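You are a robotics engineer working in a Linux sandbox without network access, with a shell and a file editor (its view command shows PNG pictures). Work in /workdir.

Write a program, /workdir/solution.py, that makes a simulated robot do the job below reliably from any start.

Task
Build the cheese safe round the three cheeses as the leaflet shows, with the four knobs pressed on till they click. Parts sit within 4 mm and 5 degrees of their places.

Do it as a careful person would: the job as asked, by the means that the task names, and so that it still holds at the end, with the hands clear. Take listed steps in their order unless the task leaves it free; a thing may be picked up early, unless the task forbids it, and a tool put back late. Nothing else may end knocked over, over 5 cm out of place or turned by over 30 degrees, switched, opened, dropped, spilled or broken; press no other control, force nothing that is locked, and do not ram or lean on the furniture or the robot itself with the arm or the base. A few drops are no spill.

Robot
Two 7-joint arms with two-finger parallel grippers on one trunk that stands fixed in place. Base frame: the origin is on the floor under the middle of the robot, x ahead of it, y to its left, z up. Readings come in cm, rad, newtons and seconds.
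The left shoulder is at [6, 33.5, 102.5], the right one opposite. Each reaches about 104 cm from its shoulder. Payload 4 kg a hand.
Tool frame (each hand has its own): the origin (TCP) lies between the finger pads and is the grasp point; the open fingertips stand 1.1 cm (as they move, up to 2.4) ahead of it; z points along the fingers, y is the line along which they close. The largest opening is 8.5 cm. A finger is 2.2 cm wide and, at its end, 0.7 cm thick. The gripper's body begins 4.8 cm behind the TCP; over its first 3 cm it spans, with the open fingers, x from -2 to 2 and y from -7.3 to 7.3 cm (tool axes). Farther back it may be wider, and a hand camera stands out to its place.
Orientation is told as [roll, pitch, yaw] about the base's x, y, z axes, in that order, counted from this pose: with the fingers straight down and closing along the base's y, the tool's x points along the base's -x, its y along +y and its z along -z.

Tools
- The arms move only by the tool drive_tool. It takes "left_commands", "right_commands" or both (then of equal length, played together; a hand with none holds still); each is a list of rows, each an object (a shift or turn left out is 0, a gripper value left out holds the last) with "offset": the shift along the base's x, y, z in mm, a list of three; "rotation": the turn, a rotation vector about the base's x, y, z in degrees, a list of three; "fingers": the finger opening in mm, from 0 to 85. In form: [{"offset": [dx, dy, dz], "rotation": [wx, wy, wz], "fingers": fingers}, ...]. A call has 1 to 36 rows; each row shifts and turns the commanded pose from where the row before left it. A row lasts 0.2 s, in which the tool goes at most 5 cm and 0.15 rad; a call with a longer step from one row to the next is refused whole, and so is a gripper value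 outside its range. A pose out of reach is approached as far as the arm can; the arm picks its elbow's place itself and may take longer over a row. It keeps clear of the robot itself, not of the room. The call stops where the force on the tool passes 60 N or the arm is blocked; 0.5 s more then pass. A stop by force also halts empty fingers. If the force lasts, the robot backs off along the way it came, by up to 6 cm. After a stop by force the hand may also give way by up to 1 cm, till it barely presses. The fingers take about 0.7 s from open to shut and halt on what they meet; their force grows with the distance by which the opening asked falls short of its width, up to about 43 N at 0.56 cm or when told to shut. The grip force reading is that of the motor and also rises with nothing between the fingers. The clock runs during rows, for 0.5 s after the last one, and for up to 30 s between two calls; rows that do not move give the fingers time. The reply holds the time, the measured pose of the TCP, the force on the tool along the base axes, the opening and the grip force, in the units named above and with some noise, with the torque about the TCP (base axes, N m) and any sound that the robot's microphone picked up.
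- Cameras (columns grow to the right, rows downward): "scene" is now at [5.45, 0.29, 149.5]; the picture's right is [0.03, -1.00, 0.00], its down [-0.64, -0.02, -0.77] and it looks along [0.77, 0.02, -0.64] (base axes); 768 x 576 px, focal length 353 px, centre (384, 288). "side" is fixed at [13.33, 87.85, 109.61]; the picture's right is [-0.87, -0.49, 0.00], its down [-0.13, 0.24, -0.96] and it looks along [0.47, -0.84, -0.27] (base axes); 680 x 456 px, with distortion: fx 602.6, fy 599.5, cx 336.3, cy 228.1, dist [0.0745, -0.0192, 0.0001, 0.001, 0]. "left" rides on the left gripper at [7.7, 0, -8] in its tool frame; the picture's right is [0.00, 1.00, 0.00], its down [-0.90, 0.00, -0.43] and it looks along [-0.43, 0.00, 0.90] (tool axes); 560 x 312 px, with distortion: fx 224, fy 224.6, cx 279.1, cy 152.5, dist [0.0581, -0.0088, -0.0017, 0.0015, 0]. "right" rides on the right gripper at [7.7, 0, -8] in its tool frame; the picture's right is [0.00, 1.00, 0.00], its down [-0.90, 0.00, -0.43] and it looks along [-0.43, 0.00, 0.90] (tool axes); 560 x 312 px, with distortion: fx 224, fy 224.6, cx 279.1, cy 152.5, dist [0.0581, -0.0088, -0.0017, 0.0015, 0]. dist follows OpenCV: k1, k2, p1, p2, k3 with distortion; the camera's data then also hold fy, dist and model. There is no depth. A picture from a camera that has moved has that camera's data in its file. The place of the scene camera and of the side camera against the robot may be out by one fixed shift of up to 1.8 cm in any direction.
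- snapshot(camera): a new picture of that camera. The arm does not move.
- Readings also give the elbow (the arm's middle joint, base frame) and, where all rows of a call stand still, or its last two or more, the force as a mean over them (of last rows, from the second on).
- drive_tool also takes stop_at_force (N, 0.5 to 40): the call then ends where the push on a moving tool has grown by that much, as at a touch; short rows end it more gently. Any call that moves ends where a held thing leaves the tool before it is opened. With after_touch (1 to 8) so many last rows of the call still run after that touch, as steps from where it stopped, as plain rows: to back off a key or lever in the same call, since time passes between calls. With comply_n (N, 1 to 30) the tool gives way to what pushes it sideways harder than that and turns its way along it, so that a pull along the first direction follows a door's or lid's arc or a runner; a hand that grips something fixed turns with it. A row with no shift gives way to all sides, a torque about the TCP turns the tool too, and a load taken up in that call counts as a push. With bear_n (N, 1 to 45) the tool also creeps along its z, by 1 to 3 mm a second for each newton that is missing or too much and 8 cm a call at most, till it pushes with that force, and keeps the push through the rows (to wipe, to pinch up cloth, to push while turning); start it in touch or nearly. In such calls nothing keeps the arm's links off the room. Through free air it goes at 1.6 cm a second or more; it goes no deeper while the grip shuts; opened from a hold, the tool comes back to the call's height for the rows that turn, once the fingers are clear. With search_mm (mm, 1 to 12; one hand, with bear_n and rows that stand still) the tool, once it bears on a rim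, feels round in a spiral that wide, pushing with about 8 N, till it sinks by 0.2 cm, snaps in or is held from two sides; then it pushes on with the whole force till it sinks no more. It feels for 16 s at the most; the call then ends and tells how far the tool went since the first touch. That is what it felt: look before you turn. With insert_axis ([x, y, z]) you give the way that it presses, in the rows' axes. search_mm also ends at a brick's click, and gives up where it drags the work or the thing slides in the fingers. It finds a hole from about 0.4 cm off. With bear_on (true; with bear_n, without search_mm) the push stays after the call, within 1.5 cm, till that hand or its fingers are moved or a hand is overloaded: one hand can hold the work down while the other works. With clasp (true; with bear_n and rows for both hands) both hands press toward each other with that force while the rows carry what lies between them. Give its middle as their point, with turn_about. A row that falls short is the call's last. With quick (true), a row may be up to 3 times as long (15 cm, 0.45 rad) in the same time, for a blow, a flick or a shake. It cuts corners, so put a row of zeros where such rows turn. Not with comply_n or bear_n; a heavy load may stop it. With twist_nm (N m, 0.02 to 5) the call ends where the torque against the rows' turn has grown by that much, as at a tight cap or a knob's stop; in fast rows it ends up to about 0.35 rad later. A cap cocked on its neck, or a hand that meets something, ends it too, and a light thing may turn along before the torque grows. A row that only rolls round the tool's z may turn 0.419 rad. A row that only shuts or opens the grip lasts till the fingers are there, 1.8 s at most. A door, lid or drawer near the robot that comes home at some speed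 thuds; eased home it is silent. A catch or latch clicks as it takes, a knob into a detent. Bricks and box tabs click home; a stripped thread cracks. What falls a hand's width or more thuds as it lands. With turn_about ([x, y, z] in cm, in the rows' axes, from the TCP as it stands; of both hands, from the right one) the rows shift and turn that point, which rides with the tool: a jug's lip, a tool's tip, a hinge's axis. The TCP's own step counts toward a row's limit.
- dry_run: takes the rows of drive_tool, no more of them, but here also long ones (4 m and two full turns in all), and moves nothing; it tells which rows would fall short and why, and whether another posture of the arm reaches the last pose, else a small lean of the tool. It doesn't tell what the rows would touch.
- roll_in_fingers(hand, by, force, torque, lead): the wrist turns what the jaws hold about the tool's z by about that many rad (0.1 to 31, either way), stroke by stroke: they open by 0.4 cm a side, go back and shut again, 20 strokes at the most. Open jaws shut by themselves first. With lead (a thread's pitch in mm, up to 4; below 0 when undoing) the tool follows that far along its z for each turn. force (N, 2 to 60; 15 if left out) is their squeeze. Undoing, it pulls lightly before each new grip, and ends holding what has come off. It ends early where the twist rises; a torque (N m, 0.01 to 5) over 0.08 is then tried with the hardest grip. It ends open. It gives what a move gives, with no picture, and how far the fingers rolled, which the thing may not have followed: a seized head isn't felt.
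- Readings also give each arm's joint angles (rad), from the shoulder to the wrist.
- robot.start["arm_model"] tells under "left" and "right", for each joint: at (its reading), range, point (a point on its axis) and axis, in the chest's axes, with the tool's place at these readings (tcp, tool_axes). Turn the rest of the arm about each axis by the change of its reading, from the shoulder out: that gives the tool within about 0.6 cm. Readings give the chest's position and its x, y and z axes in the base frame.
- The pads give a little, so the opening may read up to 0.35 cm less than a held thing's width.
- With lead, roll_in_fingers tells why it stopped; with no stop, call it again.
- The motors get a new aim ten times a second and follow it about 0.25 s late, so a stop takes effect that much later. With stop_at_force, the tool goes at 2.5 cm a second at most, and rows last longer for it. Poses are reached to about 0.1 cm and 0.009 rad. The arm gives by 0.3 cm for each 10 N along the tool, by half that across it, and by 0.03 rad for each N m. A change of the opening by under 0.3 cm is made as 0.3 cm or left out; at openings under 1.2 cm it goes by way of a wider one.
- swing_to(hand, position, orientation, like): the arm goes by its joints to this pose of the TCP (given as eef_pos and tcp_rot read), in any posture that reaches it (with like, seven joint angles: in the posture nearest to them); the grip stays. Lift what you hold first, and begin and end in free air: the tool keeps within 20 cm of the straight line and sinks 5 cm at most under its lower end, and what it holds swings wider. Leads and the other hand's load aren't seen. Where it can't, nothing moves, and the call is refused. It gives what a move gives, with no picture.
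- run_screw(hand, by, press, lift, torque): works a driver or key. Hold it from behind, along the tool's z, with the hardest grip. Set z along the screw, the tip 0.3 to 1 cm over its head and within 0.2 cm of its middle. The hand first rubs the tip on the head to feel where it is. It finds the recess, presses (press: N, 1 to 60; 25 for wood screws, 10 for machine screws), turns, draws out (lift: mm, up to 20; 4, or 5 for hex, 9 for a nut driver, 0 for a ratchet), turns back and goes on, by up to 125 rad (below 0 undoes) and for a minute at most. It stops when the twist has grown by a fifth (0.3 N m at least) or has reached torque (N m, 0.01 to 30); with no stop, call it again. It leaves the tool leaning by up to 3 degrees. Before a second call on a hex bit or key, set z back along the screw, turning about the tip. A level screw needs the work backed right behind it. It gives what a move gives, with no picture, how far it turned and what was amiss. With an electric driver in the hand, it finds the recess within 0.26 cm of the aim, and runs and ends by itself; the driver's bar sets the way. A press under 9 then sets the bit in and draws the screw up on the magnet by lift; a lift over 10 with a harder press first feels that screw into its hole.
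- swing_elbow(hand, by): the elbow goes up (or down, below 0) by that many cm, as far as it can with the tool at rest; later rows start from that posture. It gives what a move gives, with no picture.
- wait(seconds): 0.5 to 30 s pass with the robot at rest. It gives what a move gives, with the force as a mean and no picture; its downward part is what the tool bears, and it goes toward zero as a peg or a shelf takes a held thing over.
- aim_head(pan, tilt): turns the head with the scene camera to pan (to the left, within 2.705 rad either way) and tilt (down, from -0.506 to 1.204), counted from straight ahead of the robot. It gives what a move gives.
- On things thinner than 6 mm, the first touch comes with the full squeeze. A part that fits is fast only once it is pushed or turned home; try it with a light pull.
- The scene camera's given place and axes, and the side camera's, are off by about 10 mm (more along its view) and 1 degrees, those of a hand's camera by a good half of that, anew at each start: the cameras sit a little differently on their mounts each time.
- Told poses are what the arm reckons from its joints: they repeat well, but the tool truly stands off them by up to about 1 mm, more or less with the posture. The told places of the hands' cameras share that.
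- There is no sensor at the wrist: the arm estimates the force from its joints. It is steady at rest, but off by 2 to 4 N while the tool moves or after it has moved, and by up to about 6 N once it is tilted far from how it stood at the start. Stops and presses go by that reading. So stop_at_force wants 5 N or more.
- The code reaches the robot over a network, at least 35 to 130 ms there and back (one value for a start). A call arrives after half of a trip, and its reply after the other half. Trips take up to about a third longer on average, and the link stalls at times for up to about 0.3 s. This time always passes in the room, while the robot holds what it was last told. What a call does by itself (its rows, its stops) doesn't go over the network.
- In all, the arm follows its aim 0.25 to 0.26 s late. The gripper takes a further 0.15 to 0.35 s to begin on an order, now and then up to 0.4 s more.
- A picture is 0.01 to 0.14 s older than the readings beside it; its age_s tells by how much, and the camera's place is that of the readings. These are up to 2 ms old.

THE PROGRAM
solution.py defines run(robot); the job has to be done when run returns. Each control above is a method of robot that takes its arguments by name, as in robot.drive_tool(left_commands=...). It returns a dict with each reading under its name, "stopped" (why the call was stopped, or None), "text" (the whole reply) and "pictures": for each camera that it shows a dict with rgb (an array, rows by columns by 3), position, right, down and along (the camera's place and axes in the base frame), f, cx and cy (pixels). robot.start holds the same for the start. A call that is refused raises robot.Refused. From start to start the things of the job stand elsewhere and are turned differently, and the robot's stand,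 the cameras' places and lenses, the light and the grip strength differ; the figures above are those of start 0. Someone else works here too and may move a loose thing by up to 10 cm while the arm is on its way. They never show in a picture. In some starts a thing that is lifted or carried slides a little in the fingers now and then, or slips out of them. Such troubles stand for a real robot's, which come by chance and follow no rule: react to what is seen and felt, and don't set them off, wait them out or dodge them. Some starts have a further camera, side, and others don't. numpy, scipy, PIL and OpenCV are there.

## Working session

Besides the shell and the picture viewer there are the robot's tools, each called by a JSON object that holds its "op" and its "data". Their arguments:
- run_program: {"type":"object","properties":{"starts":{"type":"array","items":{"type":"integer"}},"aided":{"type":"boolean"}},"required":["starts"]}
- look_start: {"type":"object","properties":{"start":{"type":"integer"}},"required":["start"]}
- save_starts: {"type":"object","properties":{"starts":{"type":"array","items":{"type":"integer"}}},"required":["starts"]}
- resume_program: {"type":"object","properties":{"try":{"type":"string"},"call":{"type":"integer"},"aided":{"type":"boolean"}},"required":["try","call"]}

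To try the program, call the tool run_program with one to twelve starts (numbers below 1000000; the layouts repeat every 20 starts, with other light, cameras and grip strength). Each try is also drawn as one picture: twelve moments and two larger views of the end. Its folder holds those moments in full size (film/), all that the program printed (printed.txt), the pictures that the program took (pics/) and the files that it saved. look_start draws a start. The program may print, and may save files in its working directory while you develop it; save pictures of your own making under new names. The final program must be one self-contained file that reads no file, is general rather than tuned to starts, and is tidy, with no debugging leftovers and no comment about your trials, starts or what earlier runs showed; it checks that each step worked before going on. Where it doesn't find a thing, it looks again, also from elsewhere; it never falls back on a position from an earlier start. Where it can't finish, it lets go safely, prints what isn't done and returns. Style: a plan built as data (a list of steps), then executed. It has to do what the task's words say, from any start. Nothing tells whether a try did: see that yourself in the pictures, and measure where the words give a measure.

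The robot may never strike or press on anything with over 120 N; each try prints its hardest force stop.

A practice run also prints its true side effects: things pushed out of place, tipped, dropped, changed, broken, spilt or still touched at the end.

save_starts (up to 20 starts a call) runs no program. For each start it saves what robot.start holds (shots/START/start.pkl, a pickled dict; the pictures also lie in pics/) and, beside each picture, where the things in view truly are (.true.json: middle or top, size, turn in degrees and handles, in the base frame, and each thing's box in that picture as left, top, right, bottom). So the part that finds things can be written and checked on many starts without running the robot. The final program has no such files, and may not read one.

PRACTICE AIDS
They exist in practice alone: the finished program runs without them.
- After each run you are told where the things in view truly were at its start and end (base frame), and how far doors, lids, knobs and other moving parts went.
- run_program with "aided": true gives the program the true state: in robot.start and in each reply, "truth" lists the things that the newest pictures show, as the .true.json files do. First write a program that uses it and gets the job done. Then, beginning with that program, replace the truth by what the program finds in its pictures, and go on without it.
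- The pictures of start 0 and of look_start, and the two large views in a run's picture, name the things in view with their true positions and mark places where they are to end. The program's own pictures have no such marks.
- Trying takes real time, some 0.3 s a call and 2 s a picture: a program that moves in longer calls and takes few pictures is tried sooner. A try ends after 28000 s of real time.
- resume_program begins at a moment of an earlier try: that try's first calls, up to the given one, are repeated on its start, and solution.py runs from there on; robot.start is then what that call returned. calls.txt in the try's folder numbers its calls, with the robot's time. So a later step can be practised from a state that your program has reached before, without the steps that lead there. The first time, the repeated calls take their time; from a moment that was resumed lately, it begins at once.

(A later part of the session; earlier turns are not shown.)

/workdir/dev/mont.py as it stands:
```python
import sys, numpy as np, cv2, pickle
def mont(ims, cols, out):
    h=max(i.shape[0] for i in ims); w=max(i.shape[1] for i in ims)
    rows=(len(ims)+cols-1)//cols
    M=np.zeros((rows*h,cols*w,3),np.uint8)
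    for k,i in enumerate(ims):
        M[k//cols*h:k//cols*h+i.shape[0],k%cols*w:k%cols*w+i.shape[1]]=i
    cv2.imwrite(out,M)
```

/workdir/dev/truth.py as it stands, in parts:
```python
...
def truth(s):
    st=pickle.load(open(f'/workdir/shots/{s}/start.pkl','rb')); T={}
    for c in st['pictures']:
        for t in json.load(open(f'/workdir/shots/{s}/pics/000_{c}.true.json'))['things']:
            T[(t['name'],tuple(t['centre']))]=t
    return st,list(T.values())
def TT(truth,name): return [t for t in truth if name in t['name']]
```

```bash
cd /workdir; ls; ls dev runs; cat dev/base2.py
```

```text
dev
pics
runs
shots
solution.py
start0
view
dev:
base.py
base2.py
cam.py
e1.py
e2.py
e3.py
e4.py
e5.py
e6.py
leaf.py
leaf2.py
leaf3.py
mont.py
reach.py
show.py
truth.py

runs:
002_start10
003_start10
004_start10
005_start10
007_start4
008_start31
009_start31
010_start1
010_start3
010_start5
010_start6
import numpy as np, cv2, pickle, time
from scipy.spatial.transform import Rotation as Rot
R0=np.diag([-1.,1,-1])
def rz(a): return Rot.from_euler('z',a,degrees=True).as_matrix()
def ry(a): return Rot.from_euler('y',a,degrees=True).as_matrix()
def rx(a): return Rot.from_euler('x',a,degrees=True).as_matrix()
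def wrap(a): return (a+180)%360-180
SH={'left':np.array([6,33.5,102.5]),'right':np.array([6,-33.5,102.5])}
BASEKEYS=set()
class Rig:
    def __init__(s,robot):
        s.r=robot; s.last=robot.start; s.saved=[]; s.truth=robot.start.get('truth'); s.keys=set(robot.start)
    def pose(s,h):
        return np.array(s.last[h+'_eef_pos'],float), Rot.from_euler('xyz',s.last[h+'_tcp_rot']).as_matrix()@R0
    def drive(s,h,rows,tag=None,**kw):
        s.last=r=s.r.drive_tool(**{h+'_commands':rows},**kw)
        extra={k:v for k,v in r.items() if k not in s.keys and 'allow a turn' not in k}
        if tag or r['stopped'] or extra:
            print(tag,r['clock'],r[h+'_eef_pos'],r[h+'_tcp_rot'],'F',r[h+'_force'],'w',r[h+'_width'],r[h+'_grip_force'],r['stopped'],extra)
        return r
    def move(s,h,p,R=None,fingers=None,step=4.5,tag=None,**kw):
        p0,Ra=s.pose(h); p=np.array(p,float)
        R=Ra if R is None else R
        def yaw(M): return np.degrees(np.arctan2(-M[0,1],M[1,1]))
        def az(q): return np.degrees(np.arctan2(q[1]-SH[h][1],q[0]-SH[h][0]))
        dy=wrap(yaw(R)-yaw(Ra)); j=np.degrees(s.last[h+'_joint angles'][6])+dy-(az(p)-az(p0))
        if abs(j)>180: dy-=360*np.sign(j)
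        ta=rz(-yaw(Ra))@Ra; tb=rz(-yaw(R))@R; w=Rot.from_matrix(tb@ta.T).as_rotvec()
        d=p-p0
        n=int(max(1,np.ceil(np.linalg.norm(d)/step),np.ceil((np.linalg.norm(w)+abs(np.radians(dy)))/0.14)))
        Rs=[rz(yaw(Ra)+dy*k/n)@Rot.from_rotvec(w*k/n).as_matrix()@ta for k in range(n+1)]
        rows=[{'offset':list(d*10/n),'rotation':list(Rot.from_matrix(Rs[k+1]@Rs[k].T).as_rotvec(degrees=True))} for k in range(n)]
        if fingers is not None: rows[0]['fingers']=fingers
        for k in range(0,n,36):
            s.drive(h,rows[k:k+36],tag,**kw)
        return s.last
    def fine(s,h,p,R,tol=0.04):
        for k in range(5):
            s.move(h,p,R)
            q,Q=s.pose(h); e=np.linalg.norm((q-p)[:2]); a=np.linalg.norm(Rot.from_matrix(Q@R.T).as_rotvec())
            if e<tol and a<0.005: break
        print('fine',k,(q-p).round(2),round(a,4))
    def grip(s,h,mm,tag=None): return s.drive(h,[{'fingers':mm}],tag)
    def snap(s,c,name=None,wait=True):
        if wait: s.last=s.r.wait(seconds=0.5)
        r=s.r.snapshot(camera=c)
        p=dict(r['pictures'][c]); p['truth']=r.get('truth'); p['cam']=c
        p['name']=name; p['last']={k:v for k,v in s.last.items() if k not in('pictures','truth')}
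        s.saved.append(p); s.truth=r.get('truth')
        return p
    def dump(s):
        pickle.dump(s.saved,open('snaps.pkl','wb'))
def TT(truth,name): return [t for t in truth if name in t['name']]
def pr(truth,name): print('   truth',[(t['centre'],t['yaw'],t['tilt']) for t in TT(truth,name)])
```

```bash
cd /workdir; python3 -c "
import pickle,json
s=pickle.load(open('shots/0/start.pkl','rb'))
print([k for k in s])
print(json.dumps(s['arm_model'],default=lambda o:o.tolist() if hasattr(o,'tolist') else str(o)))
print(s['text'][:3000])
"; cat shots/0/pics/*scene*.true.json | head -c 5000
```

```text
['stopped', 'text', 'clock', 'left_eef_pos', 'left_tcp_rot', 'left_force', 'left_moment', 'left_width', 'left_grip_force', 'left_joint angles', 'left_elbow', 'right_eef_pos', 'right_tcp_rot', 'right_force', 'right_moment', 'right_width', 'right_grip_force', 'right_joint angles', 'right_elbow', 'chest position', 'chest axes', 'head pan, tilt', 'pictures', 'arm_model']
{"left": {"at": [0.0014, 0.2913, -0.58748, 1.468, 0.16179, 1.43047, 2.5494], "range": [[-3.05433, 3.05433], [-2.19911, 2.19911], [-3.05433, 3.05433], [0.03491, 2.53073], [-3.05433, 3.05433], [-2.04204, 2.04204], [-3.05433, 3.05433]], "point": [[6.0, 33.0, -12.84], [6.0, 33.54, 0.0], [12.04, 34.17, 20.15], [17.74, 33.63, 40.41], [34.53, 21.58, 37.6], [43.23, 15.71, 36.12], [43.23, 15.7, 19.38]], "axis": [[0.0, 0.0, -1.0], [0.0015, 1.0, 0.0], [0.2871, -0.0004, 0.9579], [0.5321, 0.8316, -0.1591], [0.8218, -0.5525, -0.1394], [0.558, 0.8298, 0.0005], [0.0006, 0.0002, -1.0]], "slides": [false, false, false, false, false, false, false], "tcp": [43.24, 15.71, 5.17], "tool_axes": [[-1.0, -0.0002, -0.0006], [-0.0002, 1.0, 0.0002], [0.0006, 0.0002, -1.0]]}, "right": {"at": [-0.66654, 0.15987, 0.11519, 1.8867, -0.02059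, 1.09537, -2.3534], "range": [[-3.05433, 3.05433], [-2.19911, 2.19911], [-3.05433, 3.05433], [0.03491, 2.53073], [-3.05433, 3.05433], [-2.04204, 2.04204], [-3.05433, 3.05433]], "point": [[6.0, -33.0, -12.84], [5.67, -33.42, 0.0], [7.9, -35.99, 20.77], [10.98, -37.61, 41.53], [24.48, -50.32, 31.99], [31.13, -57.0, 27.15], [31.15, -57.0, 10.4]], "axis": [[0.0, 0.0, 1.0], [0.6182, 0.786, 0.0], [-0.1251, 0.0984, -0.9873], [0.7034, 0.7106, -0.0183], [-0.6262, 0.6317, 0.457], [0.7102, 0.704, 0.0001], [-0.0006, 0.0005, 1.0]], "slides": [false, false, false, false, false, false, false], "tcp": [31.16, -57.0, -3.8], "tool_axes": [[-1.0, 0.0015, -0.0006], [0.0015, 1.0, -0.0005], [0.0006, -0.0005, -1.0]]}}
clock: 0.0
left_eef_pos: [43.24, 15.71, 107.65]
left_tcp_rot: [0.0, 0.0, 0.0]
left_force: [0.0, 0.0, 0.0]
left_moment: [0.0, 0.0, 0.0]
left_width: 8.51
left_grip_force: 0.2
left_joint angles: [0.002, 0.291, -0.588, 1.468, 0.162, 1.431, 2.55]
left_elbow: [17.7, 33.6, 142.88]
right_eef_pos: [31.17, -56.98, 98.67]
right_tcp_rot: [0.0, 0.0, -0.002]
right_force: [0.0, 0.0, 0.0]
right_moment: [0.0, 0.0, 0.0]
right_width: 8.51
right_grip_force: 0.0
right_joint angles: [-0.667, 0.161, 0.115, 1.887, -0.021, 1.096, -2.353]
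right_elbow: [11.0, -37.6, 144.01]
chest position: [0.01, -0.0, 102.5]
chest axes: [[1.0, 0.0, 0.0], [0.0, 1.0, 0.0], [0.0, 0.0, 1.0]]
head pan, tilt: [0.026, 0.696]
{"time_s": 0.0, "things": [{"name": "cheese safe floor", "centre": [67.4, 3.0, 75.3], "size": [19.0, 19.0, 2.6], "yaw": -104.0, "tilt": 0, "foot_top_z": [74.0, 76.6], "box": [333, 319, 419, 391]}, {"name": "grooved post", "centre": [58.7, -20.6, 81.4], "size": [2.2, 2.2, 14.1], "yaw": -92.0, "tilt": 0, "foot_top_z": [74.4, 88.5], "box": [466, 344, 483, 383]}, {"name": "grooved post", "centre": [58.5, -25.8, 81.4], "size": [2.2, 2.2, 14.1], "yaw": -2.0, "tilt": 0, "foot_top_z": [74.4, 88.5], "box": [487, 345, 506, 384]}, {"name": "grooved post", "centre": [58.3, -31.0, 81.4], "size": [2.2, 2.2, 14.1], "yaw": -92.0, "tilt": 0, "foot_top_z": [74.4, 88.5], "box": [508, 346, 529, 385]}, {"name": "grooved post", "centre": [58.2, -36.2, 81.4], "size": [2.2, 2.2, 14.1], "yaw": -2.0, "tilt": 0, "foot_top_z": [74.4, 88.5], "box": [529, 347, 552, 386]}, {"name": "gauze panel", "centre": [64.5, -28.6, 79.3], "size": [13.2, 0.5, 9.8], "yaw": -92.0, "tilt": 0, "foot_top_z": [74.4, 84.2], "box": [475, 339, 532, 367]}, {"name": "gauze panel", "centre": [68.5, -28.7, 79.3], "size": [13.2, 0.5, 9.8], "yaw": -92.0, "tilt": 0, "foot_top_z": [74.4, 84.2], "box": [470, 327, 528, 355]}, {"name": "gauze panel", "centre": [72.5, -28.9, 79.3], "size": [13.2, 0.5, 9.8], "yaw": -92.0, "tilt": 0, "foot_top_z": [74.4, 84.2], "box": [468, 316, 524, 342]}, {"name": "sliding gauze door", "centre": [76.8, -29.0, 81.1], "size": [13.2, 0.5, 13.4], "yaw": -92.0, "tilt": 3, "foot_top_z": [74.4, 87.8], "box": [466, 295, 523, 333]}, {"name": "small camembert", "centre": [57.3, 48.2, 75.7], "size": [5.4, 5.4, 2.6], "yaw": -12.0, "tilt": 0, "foot_top_z":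 [74.4, 77.0], "box": [185, 367, 211, 391]}, {"name": "blue cheese wedge", "centre": [55.6, 40.5, 76.0], "size": [5.2, 3.6, 3.2], "yaw": -12.0, "tilt": 0, "foot_top_z": [74.4, 77.6], "box": [217, 371, 238, 396]}, {"name": "waxed gouda block", "centre": [54.2, 33.8, 75.7], "size": [4.6, 2.8, 2.6], "yaw": -12.0, "tilt": 0, "foot_top_z": [74.4, 77.0], "box": [240, 379, 262, 402]}, {"name": "cheese safe roof", "centre": [71.1, 37.8, 76.5], "size": [18.2, 18.2, 4.2], "yaw": -102.0, "tilt": 0, "foot_top_z": [74.4, 78.6], "box": [209, 317, 299, 373]}, {"name": "brass knob", "centre": [52.5, -20.4, 75.4], "size": [2.1, 2.1, 2.0], "yaw": -92.0, "tilt": 0, "foot_top_z": [74.4, 76.4], "box": [469, 397, 479, 408]}, {"name": "brass knob", "centre": [52.3, -25.6, 75.4], "size": [2.1, 2.1, 2.0], "yaw": -92.0, "tilt": 0, "foot_top_z": [74.4, 76.4], "box": [491, 398, 501, 410]}, {"name": "brass knob", "centre": [52.1, -30.8, 75.4], "size": [2.1, 2.1, 2.0], "yaw": -92.0, "tilt": 0, "foot_top_z": [74.4, 76.4], "box": [513, 400, 523, 411]}]}
```

View /workdir/start0/pics/000_scene.png

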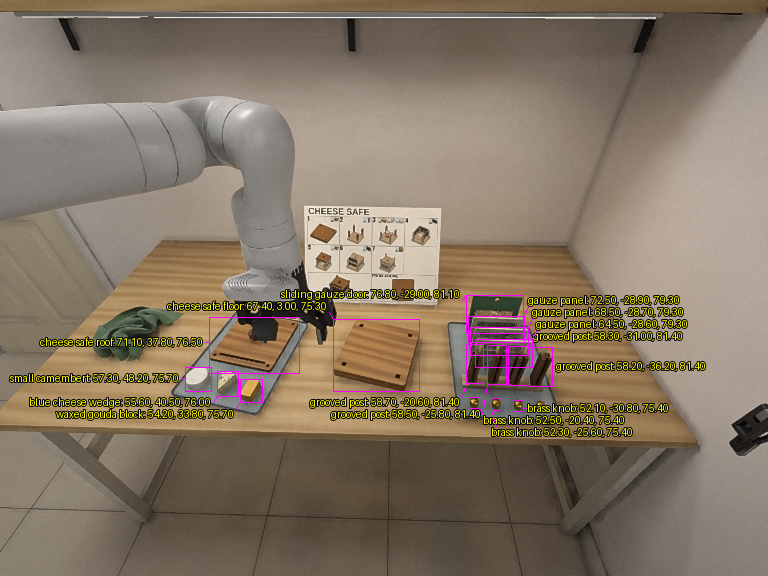

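```bash
cd /workdir; cat dev/show.py dev/cam.py dev/truth.py dev/reach.py; ls runs/010_start1 runs/009_start31; head -c 2500 runs/010_start1/printed.txt
```

```text
import sys; sys.path.insert(0,'/workdir/dev')
from mont import *
run=sys.argv[1]; ks=eval(sys.argv[2]); sc=float(sys.argv[3]) if len(sys.argv)>3 else 1.7
cols=int(sys.argv[4]) if len(sys.argv)>4 else 2
import glob
S=pickle.load(open(glob.glob(f'/workdir/runs/{run}*/snaps.pkl')[0],'rb'))
ims=[]
for k in ks:
    p=S[k]; i=p['rgb'][:,:,::-1]
    if i.shape[0]==312: i=i[::-1,::-1]
    i=cv2.resize(i.copy(),None,fx=sc,fy=sc,interpolation=cv2.INTER_CUBIC)
    cv2.putText(i,f"{k} {p.get('name')}",(5,20),0,.6,(0,255,255),1); ims.append(i)
mont(ims,cols,'/workdir/view/a.png')
import numpy as np, cv2, pickle
def ray(p,u,v):
    K=np.array([[p['f'],0,p['cx']],[0,p.get('fy',p['f']),p['cy']],[0,0,1.]])
    x,y=cv2.undistortPoints(np.array([[[u,v]]],float),K,np.array(p.get('dist',np.zeros(5)),float))[0,0]
    d=x*np.array(p['right'])+y*np.array(p['down'])+np.array(p['along']); return np.array(p['position']),d/np.linalg.norm(d)
def tri(rs):
    A=np.zeros((3,3));b=np.zeros(3)
    for o,d in rs:
        M=np.eye(3)-np.outer(d,d);A+=M;b+=M@o
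    return np.linalg.solve(A,b)
def onz(p,u,v,z):
    o,d=ray(p,u,v); return o+d*(z-o[2])/d[2]
import json, pickle, numpy as np
def truth(s):
    st=pickle.load(open(f'/workdir/shots/{s}/start.pkl','rb')); T={}
    for c in st['pictures']:
        for t in json.load(open(f'/workdir/shots/{s}/pics/000_{c}.true.json'))['things']:
            T[(t['name'],tuple(t['centre']))]=t
    return st,list(T.values())
def TT(truth,name): return [t for t in truth if name in t['name']]
import sys; sys.path.insert(0,'dev')
from truth import *; from base2 import *
def need(h,pts):
    best=None
    for lean in (0,5,-5,10,-10,15,-15,20,-20,25,-25,30,-30,40,-40):
        d=max(np.linalg.norm(np.array(p)-30.95*(rz(y)@ry(lean)@R0)[:,2]-SH[h]) for p,y in pts)
        if d<71.5: return abs(lean)
    return 99
for s in range(20):
    st,T=truth(s); f=TT(T,'floor')[0]; a=f['yaw']+90; F=rz(a)
    posts=sorted(TT(T,'post'),key=lambda t:-t['centre'][1]); b=posts[0]['yaw']+90
    d=TT(T,'door')[0]; n=rz(b)[:,0]; roof=TT(T,'roof')[0]['centre']; pan=max(TT(T,'panel'),key=lambda t:t['centre'][0])['centre']
    o=[]
    for pull in (0,7,11):
        c=np.array(f['centre']); c[2]=0; c=c-F[:,0]*min(pull,max(0,c[0]-46))
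        P=lambda x,y,z:c+F@[x,y,z]
        o.append((round(np.linalg.norm((c-SH['right'])[:2])),need('right',[(P(7.2,7.2,93),a-90),(P(0,0,101),a-90)]),need('right',[(P(7.2,0,98),a-90)]),need('right',[(P(0,7.2,98),a)]),min(need('right',[(P(7.7,7.7,94),a+k)]) for k in (0,45)),need('left',[(P(2.4,-3.4,93),a)]),need('left',[(P(0,0,96),a-30)])))
    print(s,o,'door plane %.1f'%(n@(np.array(d['centre'])-SH['right'])),'panel3',need('right',[(pan[:2]+[87],b-90)]),'roof',need('left',[(roof[:2]+[82],0)]))
runs/009_start31:
calls.txt
film
film.png
pics
printed.txt
snaps.pkl
solution.py

runs/010_start1:
calls.txt
film
film.png
pics
printed.txt
solution.py
1 grooved post 2.2 23.9 ([0.0, -0.0, 4.0], -91.0, 0, 2.2)
  MOVED carry grooved post 28.6 grooved post 1 [ 44.3 -24.7  81.4] [ 45.2 -24.3  81.4] -90.0 10
  MOVED carry grooved post 44.5 grooved post 2 [ 44.3 -30.1  81.4] [ 45.2 -30.1  81.4] -1.0 8
  MOVED carry grooved post 62.8 grooved post 3 [ 44.2 -35.2  81.4] [ 45.1 -35.2  81.4] -91.0 8
5 gauze panel 0.49 21.6 ([-0.0, -0.0, 5.7], -91.0, 1, 0.49)
8 sliding gauze door 0.57 20.8 ([-0.1, -0.2, 7.4], -91.0, 3, 0.57)
  MOVED hover small camembert 147.9 sliding gauze door 8 [ 70.1 -32.9  76.6] [ 70.2 -33.   74.9] -91.0 95
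9 small camembert 0.0 17.1 [([6.6, 1.7, 20.4], -4.0, 0, 0.0), ([6.3, 1.6, 20.1], -4.0, 0, 0.0), ([6.3, 1.8, 20.0], -4.0, 0, 0.0), ([6.5, 1.7, 19.9], -4.0, 0, 0.0), ([6.5, 1.8, 19.8], -4.0, 0, 0.0), ([6.4, 1.8, 19.4], -4.0, 0, 0.0)]
10 blue cheese wedge 0.0 19.7 [([-0.5, -0.8, 17.0], -4.0, 0, 0.0), ([-0.4, -0.6, 16.5], -4.0, 0, 0.0), ([-0.5, -0.5, 16.5], -4.0, 0, 0.0), ([-0.3, -0.4, 16.5], -4.0, 0, 0.0), ([-0.2, -0.2, 16.4], -4.0, 0, 0.0), ([-0.1, -0.2, 15.9], -4.0, 0, 0.0)]
11 waxed gouda block 0.0 19.4 [([-6.5, -1.6, 16.0], -4.0, 0, 0.0), ([-6.5, -1.6, 16.0], -4.0, 0, 0.0), ([-6.4, -1.7, 16.0], -4.0, 0, 0.0), ([-6.4, -1.5, 16.0], -4.0, 0, 0.0), ([-6.3, -1.3, 16.0], -4.0, 0, 0.0), ([-6.2, -1.3, 15.9], -4.0, 0, 0.0)]
12 cheese safe roof 0.0 19.4 [([-2.3, 15.8, 15.7], -94.0, 0, 0.0), ([-2.2, 15.7, 15.6], -94.0, 0, 0.0), ([-2.2, 15.7, 15.6], -94.0, 0, 0.0), ([-2.0, 15.8, 15.6], -94.0, 0, 0.0), ([-2.0, 15.7, 15.6], -94.0, 0, 0.0), ([-1.8, 15.5, 15.6], -94.0, 0, 0.0)]
13 brass knob 2.09 23.4 ([0.0, -0.0, 1.8], -91.0, 0, 2.09)
```

```bash
cd /workdir; python3 dev/reach.py; python3 -c "
import sys; sys.path.insert(0,'dev')
from truth import *
for s in range(20):
    st,T=truth(s); f=TT(T,'floor')[0]; p=sorted(TT(T,'post'),key=lambda t:-t['centre'][1])[0]; r=TT(T,'roof')[0]; g=TT(T,'gouda')[0]
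    print(s,f['centre'][:2],f['yaw']+90,'post',p['centre'][:2],p['yaw']+90,'roof',r['centre'][:2],r['yaw']+90,'gouda',g['centre'][:2],st['left_eef_pos'],st['right_eef_pos'])
"
```

```text
0 [(71, 40, 30, 30, 30, 10, 5), (67, 25, 15, 20, 20, 0, 0), (64, 15, 10, 15, 15, 0, 0)] door plane 70.6 panel3 0 roof 0
1 [(60, 5, 5, 0, 5, 0, 0), (53, 0, 0, 0, 0, 0, 0), (52, 0, 0, 0, 0, 0, 0)] door plane 56.7 panel3 0 roof 0
2 [(68, 40, 30, 15, 25, 0, 0), (63, 15, 10, 5, 10, 0, 0), (59, 5, 0, 0, 5, 0, 0)] door plane 67.6 panel3 0 roof 0
3 [(54, 0, 0, 0, 0, 0, 0), (48, 0, 0, 0, 0, 0, 0), (48, 0, 0, 0, 0, 0, 0)] door plane 57.2 panel3 0 roof 0
4 [(69, 99, 99, 15, 25, 25, 15), (62, 15, 15, 0, 10, 15, 5), (58, 0, 0, 0, 5, 5, 0)] door plane 70.3 panel3 0 roof 0
5 [(54, 0, 0, 0, 0, 0, 0), (52, 0, 0, 0, 0, 0, 0), (52, 0, 0, 0, 0, 0, 0)] door plane 52.7 panel3 0 roof 0
6 [(53, 0, 0, 0, 0, 0, 0), (47, 0, 0, 0, 0, 0, 0), (47, 0, 0, 0, 0, 0, 0)] door plane 53.2 panel3 0 roof 0
7 [(60, 5, 0, 0, 10, 5, 0), (55, 0, 0, 0, 0, 0, 0), (52, 0, 0, 0, 0, 0, 0)] door plane 58.2 panel3 0 roof 0
8 [(64, 25, 20, 5, 15, 0, 0), (58, 5, 0, 0, 5, 0, 0), (55, 0, 0, 0, 0, 0, 0)] door plane 59.7 panel3 0 roof 0
9 [(56, 0, 0, 0, 0, 0, 0), (50, 0, 0, 0, 0, 0, 0), (49, 0, 0, 0, 0, 0, 0)] door plane 56.7 panel3 0 roof 0
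10 [(62, 15, 5, 5, 10, 0, 0), (56, 0, 0, 0, 0, 0, 0), (56, 0, 0, 0, 0, 0, 0)] door plane 55.4 panel3 0 roof 0
11 [(61, 10, 5, 0, 10, 0, 0), (55, 0, 0, 0, 0, 0, 0), (55, 0, 0, 0, 0, 0, 0)] door plane 57.9 panel3 0 roof 0
12 [(62, 10, 5, 5, 10, 0, 0), (57, 0, 0, 0, 5, 0, 0), (57, 0, 0, 0, 0, 0, 0)] door plane 54.9 panel3 0 roof 0
13 [(62, 15, 30, 0, 10, 0, 0), (55, 0, 0, 0, 0, 0, 0), (51, 0, 0, 0, 0, 0, 0)] door plane 62.2 panel3 0 roof 0
14 [(56, 0, 0, 0, 0, 0, 0), (49, 0, 0, 0, 0, 0, 0), (48, 0, 0, 0, 0, 0, 0)] door plane 56.6 panel3 0 roof 0
15 [(67, 25, 20, 20, 20, 0, 0), (62, 15, 5, 5, 10, 0, 0), (60, 5, 0, 0, 10, 0, 0)] door plane 64.6 panel3 0 roof 0
16 [(67, 30, 25, 15, 20, 5, 0), (61, 10, 5, 0, 10, 0, 0), (58, 0, 0, 0, 5, 0, 0)] door plane 67.2 panel3 0 roof 0
17 [(49, 0, 0, 0, 0, 0, 0), (47, 0, 0, 0, 0, 0, 0), (47, 0, 0, 0, 0, 0, 0)] door plane 51.4 panel3 0 roof 0
18 [(68, 99, 99, 15, 25, 15, 10), (62, 15, 10, 0, 10, 5, 0), (59, 5, 0, 0, 5, 0, 0)] door plane 73.1 panel3 0 roof 0
19 [(67, 40, 40, 10, 20, 10, 0), (61, 10, 5, 0, 10, 0, 0), (57, 0, 0, 0, 0, 0, 0)] door plane 67.4 panel3 0 roof 0
0 [67.4, 3.0] -14.0 post [58.7, -20.6] -2.0 roof [71.1, 37.8] -12.0 gouda [54.2, 33.8] [43.24, 15.71, 107.65] [31.17, -56.98, 98.67]
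1 [53.8, 2.2] 25.0 post [44.3, -24.8] -1.0 roof [57.7, 33.3] -4.0 gouda [41.5, 26.9] [50.54, 19.96, 105.14] [48.23, -25.03, 107.05]
2 [62.1, 5.4] 1.0 post [55.3, -21.0] 0.0 roof [65.8, 39.5] 15.0 gouda [52.5, 28.4] [50.24, 20.67, 100.01] [43.06, -16.15, 108.89]
3 [52.3, -6.6] 4.0 post [44.6, -28.3] 11.0 roof [55.1, 26.4] -7.0 gouda [38.7, 20.9] [52.13, 15.37, 99.07] [44.59, -31.01, 103.83]
4 [68.9, -6.2] 2.0 post [59.1, -27.3] -7.0 roof [70.5, 23.5] -19.0 gouda [53.3, 21.5] [52.29, 15.02, 98.95] [44.44, -31.31, 106.66]
5 [48.5, -1.0] -4.0 post [39.1, -23.6] 10.0 roof [49.5, 29.7] -10.0 gouda [32.8, 25.1] [50.5, 20.19, 101.12] [46.91, -27.38, 103.92]
6 [52.8, -7.8] 8.0 post [44.0, -37.9] 18.0 roof [57.2, 19.7] -3.0 gouda [41.1, 13.2] [45.23, 8.18, 104.34] [47.97, -40.38, 106.23]
7 [58.5, -4.9] -15.0 post [48.0, -31.1] 22.0 roof [60.2, 27.0] 4.0 gouda [45.0, 18.7] [44.18, 12.75, 106.5] [53.92, -38.78, 103.69]
8 [57.3, 4.9] 6.0 post [50.8, -19.8] -11.0 roof [62.4, 33.4] -15.0 gouda [45.3, 30.3] [48.38, 24.65, 100.86] [50.93, -18.87, 99.57]
9 [53.9, -5.0] -1.0 post [45.0, -29.6] -7.0 roof [56.4, 26.2] -10.0 gouda [39.6, 21.7] [44.25, 12.71, 106.3] [47.74, -26.04, 103.58]
10 [53.7, 5.8] 2.0 post [44.5, -18.0] -5.0 roof [54.7, 38.0] 0.0 gouda [39.0, 30.6] [46.81, 27.71, 103.18] [51.7, -16.71, 102.64]
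11 [53.2, 5.2] 8.0 post [43.8, -21.0] 12.0 roof [56.8, 36.8] 1.0 gouda [41.2, 29.2] [50.57, 19.99, 102.46] [50.9, -19.07, 101.78]
12 [54.1, 5.4] -7.0 post [47.1, -16.1] -12.0 roof [54.8, 34.6] -4.0 gouda [38.6, 28.4] [43.25, 15.55, 109.33] [43.89, -13.59, 104.57]
13 [57.5, 0.2] 22.0 post [48.8, -22.9] 7.0 roof [58.9, 29.4] -7.0 gouda [42.5, 23.8] [43.58, 14.8, 106.33] [50.4, -20.27, 99.46]
14 [54.2, -5.8] 11.0 post [45.4, -28.5] -9.0 roof [56.9, 29.8] 10.0 gouda [42.7, 19.9] [51.99, 15.8, 99.89] [46.7, -27.85, 103.97]
15 [62.3, 3.0] -12.0 post [55.9, -19.1] -11.0 roof [65.6, 33.9] -14.0 gouda [48.6, 30.7] [51.74, 16.43, 99.1] [50.08, -21.0, 100.72]
16 [63.3, 0.7] -2.0 post [54.7, -22.7] 1.0 roof [65.0, 28.3] -16.0 gouda [47.9, 25.5] [49.95, 21.41, 103.9] [50.24, -20.82, 99.5]
17 [48.8, -9.3] -22.0 post [39.5, -31.7] -6.0 roof [48.7, 19.7] -3.0 gouda [32.6, 13.2] [37.5, 2.48, 105.58] [50.94, -48.43, 102.81]
18 [67.1, -2.9] 0.0 post [61.5, -29.7] -7.0 roof [70.6, 28.6] 1.0 gouda [55.0, 21.1] [52.64, 13.49, 99.88] [35.55, -69.71, 102.07]
19 [63.8, -0.4] 2.0 post [55.0, -22.5] 0.0 roof [67.1, 31.5] 1.0 gouda [51.5, 23.9] [42.46, 17.56, 109.34] [50.43, -20.24, 101.66]
```

```bash
cd /workdir; cat dev/e4.py | head -60; head -c 3500 runs/008_start31/printed.txt; echo; cat dev/e5.py
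```

```text
def onz(p,u,v,z):
    d=(u-p['cx'])/p['f']*p['right']+(v-p['cy'])/p['f']*p['down']+p['along']
    return p['position']+d*(z-p['position'][2])/d[2]
def run(robot):
    g=Rig(robot)
    sc=robot.start['pictures']['scene']
    BL=onz(sc,310,217.7,74); BR=onz(sc,470.7,221.7,74)
    e=(BR-BL)/np.linalg.norm(BR-BL); back=np.cross([0,0,1],e); c=(BL+BR)/2
    up=back*np.sin(np.radians(28))+np.array([0,0,np.cos(np.radians(28))])
    n=np.cross(e,up); print(BL,BR,n)
    yaw=np.degrees(np.arctan2(back[1],back[0]))
    def P(u,v): return c+e*(u-.5)*42+up*(1-v)*29.7
    g.move('right',[45,-35,105])
    R=rz(yaw)@ry(-70)@R0
    for (u,v) in [(0.62,0.28),(0.86,0.28),(0.38,0.28),(0.14,0.56),(0.73,0.6)]:
      for j in range(4):
        t=P(u,v)
        eye=t+n*10.8-up*(3.5+0.43*j)+e*0.37*(j%2)
        g.move('left',eye-R@CAM,R)
        g.last=robot.wait(seconds=0.5)
        g.snap('left','leaf')
    g.move('left',[55,15,103],R0)
    for k in range(4):
        r=robot.wait(seconds=0.5); print(r['left_eef_pos'],r['left_tcp_rot'],r['left_force'])
    for k in range(6):
        s=(-1)**k
        r=robot.drive_tool(left_commands=[{'offset':[-40*s,20*s,-10*s],'rotation':[0,0,5*s]}]*3); print('mv',r['clock'],r['left_eef_pos'],r['left_tcp_rot'],r['left_force'])
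        for j in range(2):
            r=robot.wait(seconds=0.5); print('   ',r['clock'],r['left_eef_pos'],r['left_tcp_rot'],r['left_force'])
    for k in range(8):
        s=1 if k<4 else -1
        r=robot.drive_tool(left_commands=[{'offset':[0.5*s,0,0]}]); print('small',r['clock'],r['left_eef_pos'],r['left_tcp_rot'],r['left_force'])
    g.dump()
[76.86207165 28.36827379 74.        ] [ 79.72526213 -14.40570589  74.        ] [-0.88097613 -0.05897049  0.46947156]
move right [ 45 -35 105] -> [44.98, -35.03, 104.97] [0.005, 0.0, 0.002] None []
move left [87.62  2.55 99.36] -> [87.5, 2.52, 99.33] [0.0, -1.22, 0.065] None []
move left [87.44  2.17 98.98] -> [87.5, 2.24, 98.94] [0.002, -1.223, 0.07] None []
move left [87.22  2.53 98.6 ] -> [87.18, 2.49, 98.61] [0.002, -1.223, 0.061] None []
move left [87.04  2.14 98.22] -> [87.1, 2.06, 98.31] [-0.002, -1.216, 0.072] None []
move left [88.29 -7.5  99.36] -> [88.23, -7.56, 99.38] [0.009, -1.222, 0.065] None []
move left [88.12 -7.89 98.98] -> [88.1, -7.84, 98.93] [0.005, -1.224, 0.066] None []
move left [87.89 -7.53 98.6 ] -> [87.86, -7.59, 98.59] [0.001, -1.216, 0.059] None []
move left [87.72 -7.91 98.22] -> [87.7, -7.93, 98.15] [-0.023, -1.223, 0.091] None []
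move left [86.95 12.61 99.36] -> [87.01, 12.52, 99.43] [0.0, -1.224, 0.07] None []
move left [86.77 12.23 98.98] -> [86.72, 12.37, 99.03] [0.0, -1.224, 0.07] None []
move left [86.55 12.58 98.6 ] -> [86.57, 12.6, 98.6] [0.004, -1.223, 0.066] None []
move left [86.37 12.2  98.22] -> [86.4, 12.17, 98.2] [0.0, -1.222, 0.059] None []
move left [82.38 22.41 92.02] -> [82.36, 22.37, 92.03] [0.012, -1.218, 0.057] None []
move left [82.2  22.03 91.64] -> [82.15, 22.13, 91.62] [-0.012, -1.22, 0.082] None []
move left [81.98 22.38 91.26] -> [81.93, 22.3, 91.28] [0.009, -1.224, 0.054] None []
move left [81.8  22.   90.88] -> [81.88, 22.03, 90.84] [0.005, -1.224, 0.066] None []
move left [83.48 -2.35 90.97] -> [83.46, -2.36, 90.91] [0.007, -1.216, 0.063] None []
move left [83.3  -2.74 90.59] -> [83.36, -2.74, 90.59] [0.005, -1.225, 0.068] None []
move left [83.08 -2.38 90.21] -> [83.03, -2.36, 90.26] [-0.021, -1.225, 0.082] None []
move left [82.9  -2.76 89.83] -> [82.94, -2.74, 89.79] [0.005, -1.217, 0.059] None []
move left [ 55  15 103] -> [54.94, 14.91, 102.98] [0.002, -0.005, -0.002] None []
[54.95, 14.92, 102.95] [0.003, -0.003, 0.0] [-0.7, 0.3, -0.2]
[54.95, 14.93, 102.96] [0.003, -0.003, 0.0] [-0.8, 0.4, -0.2]
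[54.95, 14.92, 102.96] [0.003, -0.003, 0.0] [-0.9, 0.3, -0.2]
[54.95, 14.92, 102.96] [0.003, -0.003, 0.0] [-0.8, 0.3, -0.2]
mv 56.6 [42.95, 21.01, 99.96] [0.005, -0.004, 0.262] [0.4, 0.2, -0.6]
    57.7 [42.95, 21.01, 99.97] [0.005, 0.0, 0.26] [0.4, 0.1, -0.6]
    58.8 [42.95, 21.01, 99.97] [0.005, 0.0, 0.26] [0.3, 0.2, -0.5]
mv 60.0 [54.91, 14.96, 102.87] [0.007, 0.007, 0.0] [0.8, 0.4, -0.1]
    61.1 [54.93, 14.96, 102.95] [0.007, 0.002, -0.002] [0.6, 0.7, 1.2]
    62.2 [54.93, 14.96, 102.95] [0.007, 0.002, -0.002] [0.6, 0.7, 1.0]
mv 63.4 [42.94, 20.94, 99.94] [0.004, -0.004, 0.257] [-3.3, 0.3, -0.8]
    64.5 [42.96, 20.95, 99.95] [0.006, -0.002, 0.26] [-2.4, 1.1, -1.1]
    65.5 [42.96, 20.95, 99.95] [0.006, -0.002, 0.26] [-2.3, 1.2, -1.1]
mv 66.7 [54.91, 14.95, 102.9] [0.004, 0.005, 0.0] [-0.1, 0.3, -1.5]
    67.8 [54.9, 14.97, 102.91] [0.004, -0.002, -0.002] [-0.1, 0.1, -0.1]
    68.9 [54.9, 14.97, 102.9] [0.004, -0.002, -0.002] [-0.1, 0.1, -0.1]
mv 70.8 [43.03, 20.9, 100.01] [0.002, -0.003, 0.259] [-0.2, -1.1, -0.7]
    71.9 [43.02, 20.9, 100.0] [0.002, -0.003, 0.259] [-0.3, -1.1, -0.7]
    73.0 [43.02, 20.9, 100.0] [0.002, -0.003, 0.259] [-0.4, -1.2, -0.9]
mv 74.2 [54.96, 14.93, 102.9] [0.002, 0.005, 0.002] [-1.0, -0.8, -0.1]
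    75.3 [54.98, 14.89, 102.99] [0.002, 0.0, 0.002] [-0.1, -0.9, 0.4]
    76.4 [54.99, 14.88, 102.98] [0.002, 0.0, 0.002] [-0.1, -0.9, 0.4]
small 77.
def run(robot):
    g=Rig(robot)
    try: job(g,robot)
    finally: g.dump()
def job(g,robot):
    T0=robot.start['truth']
    f=TT(T0,'floor')[0]; c=np.array(f['centre']); c[2]=76.6; a=f['yaw']+90; F=rz(a)
    posts=sorted(TT(T0,'post'),key=lambda t:-t['centre'][1]); b=posts[0]['yaw']+90
    h='right'
    g.move('left',[45,35,103],rz(150)@R0)
    g.move(h,[50,-15,100],rz(-90)@R0)
    for yw,t,z in ((-60,0,90),(-120,0,88),(-180,0,86),(-240,0,88),(-180,-20,90),(-120,15,90)):
        g.move(h,c+rz(yw)@[1,0,z-76.6],rz(yw)@ry(t)@R0); g.snap(h,'calib')
    g.move(h,[50,-15,100],rz(-90)@R0)
    for k,(corner,turn,gy) in enumerate((((1,-1),0,-90),((1,1),0,-90),((-1,-1),-90,-90),((-1,1),90,-270))):
        p=np.array(posts[k]['centre']); R=rz(b+gy)@R0
        g.move(h,[p[0],p[1],98],R,fingers=85); g.snap(h,'post%d'%k)
        g.move(h,[p[0],p[1],92],R); g.snap(h,'post%d'%k)
        g.grip(h,40)
        g.fine(h,[p[0],p[1],85.3],R); g.snap(h,'pregrip')
        g.grip(h,0,'grip'); g.snap(h,'grip')
        g.move(h,[p[0],p[1],88],R,tag='lift',step=1)
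        g.move(h,[p[0],p[1],101],R); g.snap(h,'held'); pr(g.truth,'post')
        q=c+F@[corner[0]*7.2,corner[1]*7.2,0]; R=rz(a+gy+turn)@R0
        g.move(h,[q[0],q[1],101],R)
        g.fine(h,[q[0],q[1],88.2],R); g.snap(h,'above'); pr(g.truth,'post'); print('target',q)
        if k==0:
            for off in ((0.3,0),(0.2,0),(0.1,0),(-0.1,0),(-0.2,0),(-0.3,0),(0,0.3),(0,0.2),(0,0.1),(0,-0.1),(0,-0.2),(0,-0.3)):
                g.fine(h,[q[0]+off[0],q[1]+off[1],88.2],R)
                g.move(h,[q[0]+off[0],q[1]+off[1],86.8],R,step=0.2,stop_at_force=6,tag='probe %s'%(off,))
                g.move(h,[q[0]+off[0],q[1]+off[1],88.2],R)
            g.fine(h,[q[0]+0.25,q[1],88.2],R)
        r=g.move(h,g.pose(h)[0]+[0,0,-3],R,step=0.2,stop_at_force=6,tag='insert')
        if g.pose(h)[0][2]>86.3:
            r=g.drive(h,[{'offset':[0,0,0]}]*2,'search',bear_n=10,search_mm=5); print(r['text'])
        g.snap(h,'in'); pr(g.truth,'post')
        g.grip(h,45,'open')
        g.move(h,g.pose(h)[0]+[0,0,12]); g.snap(h,'done'); pr(g.truth,'post'); pr(g.truth,'floor')
```

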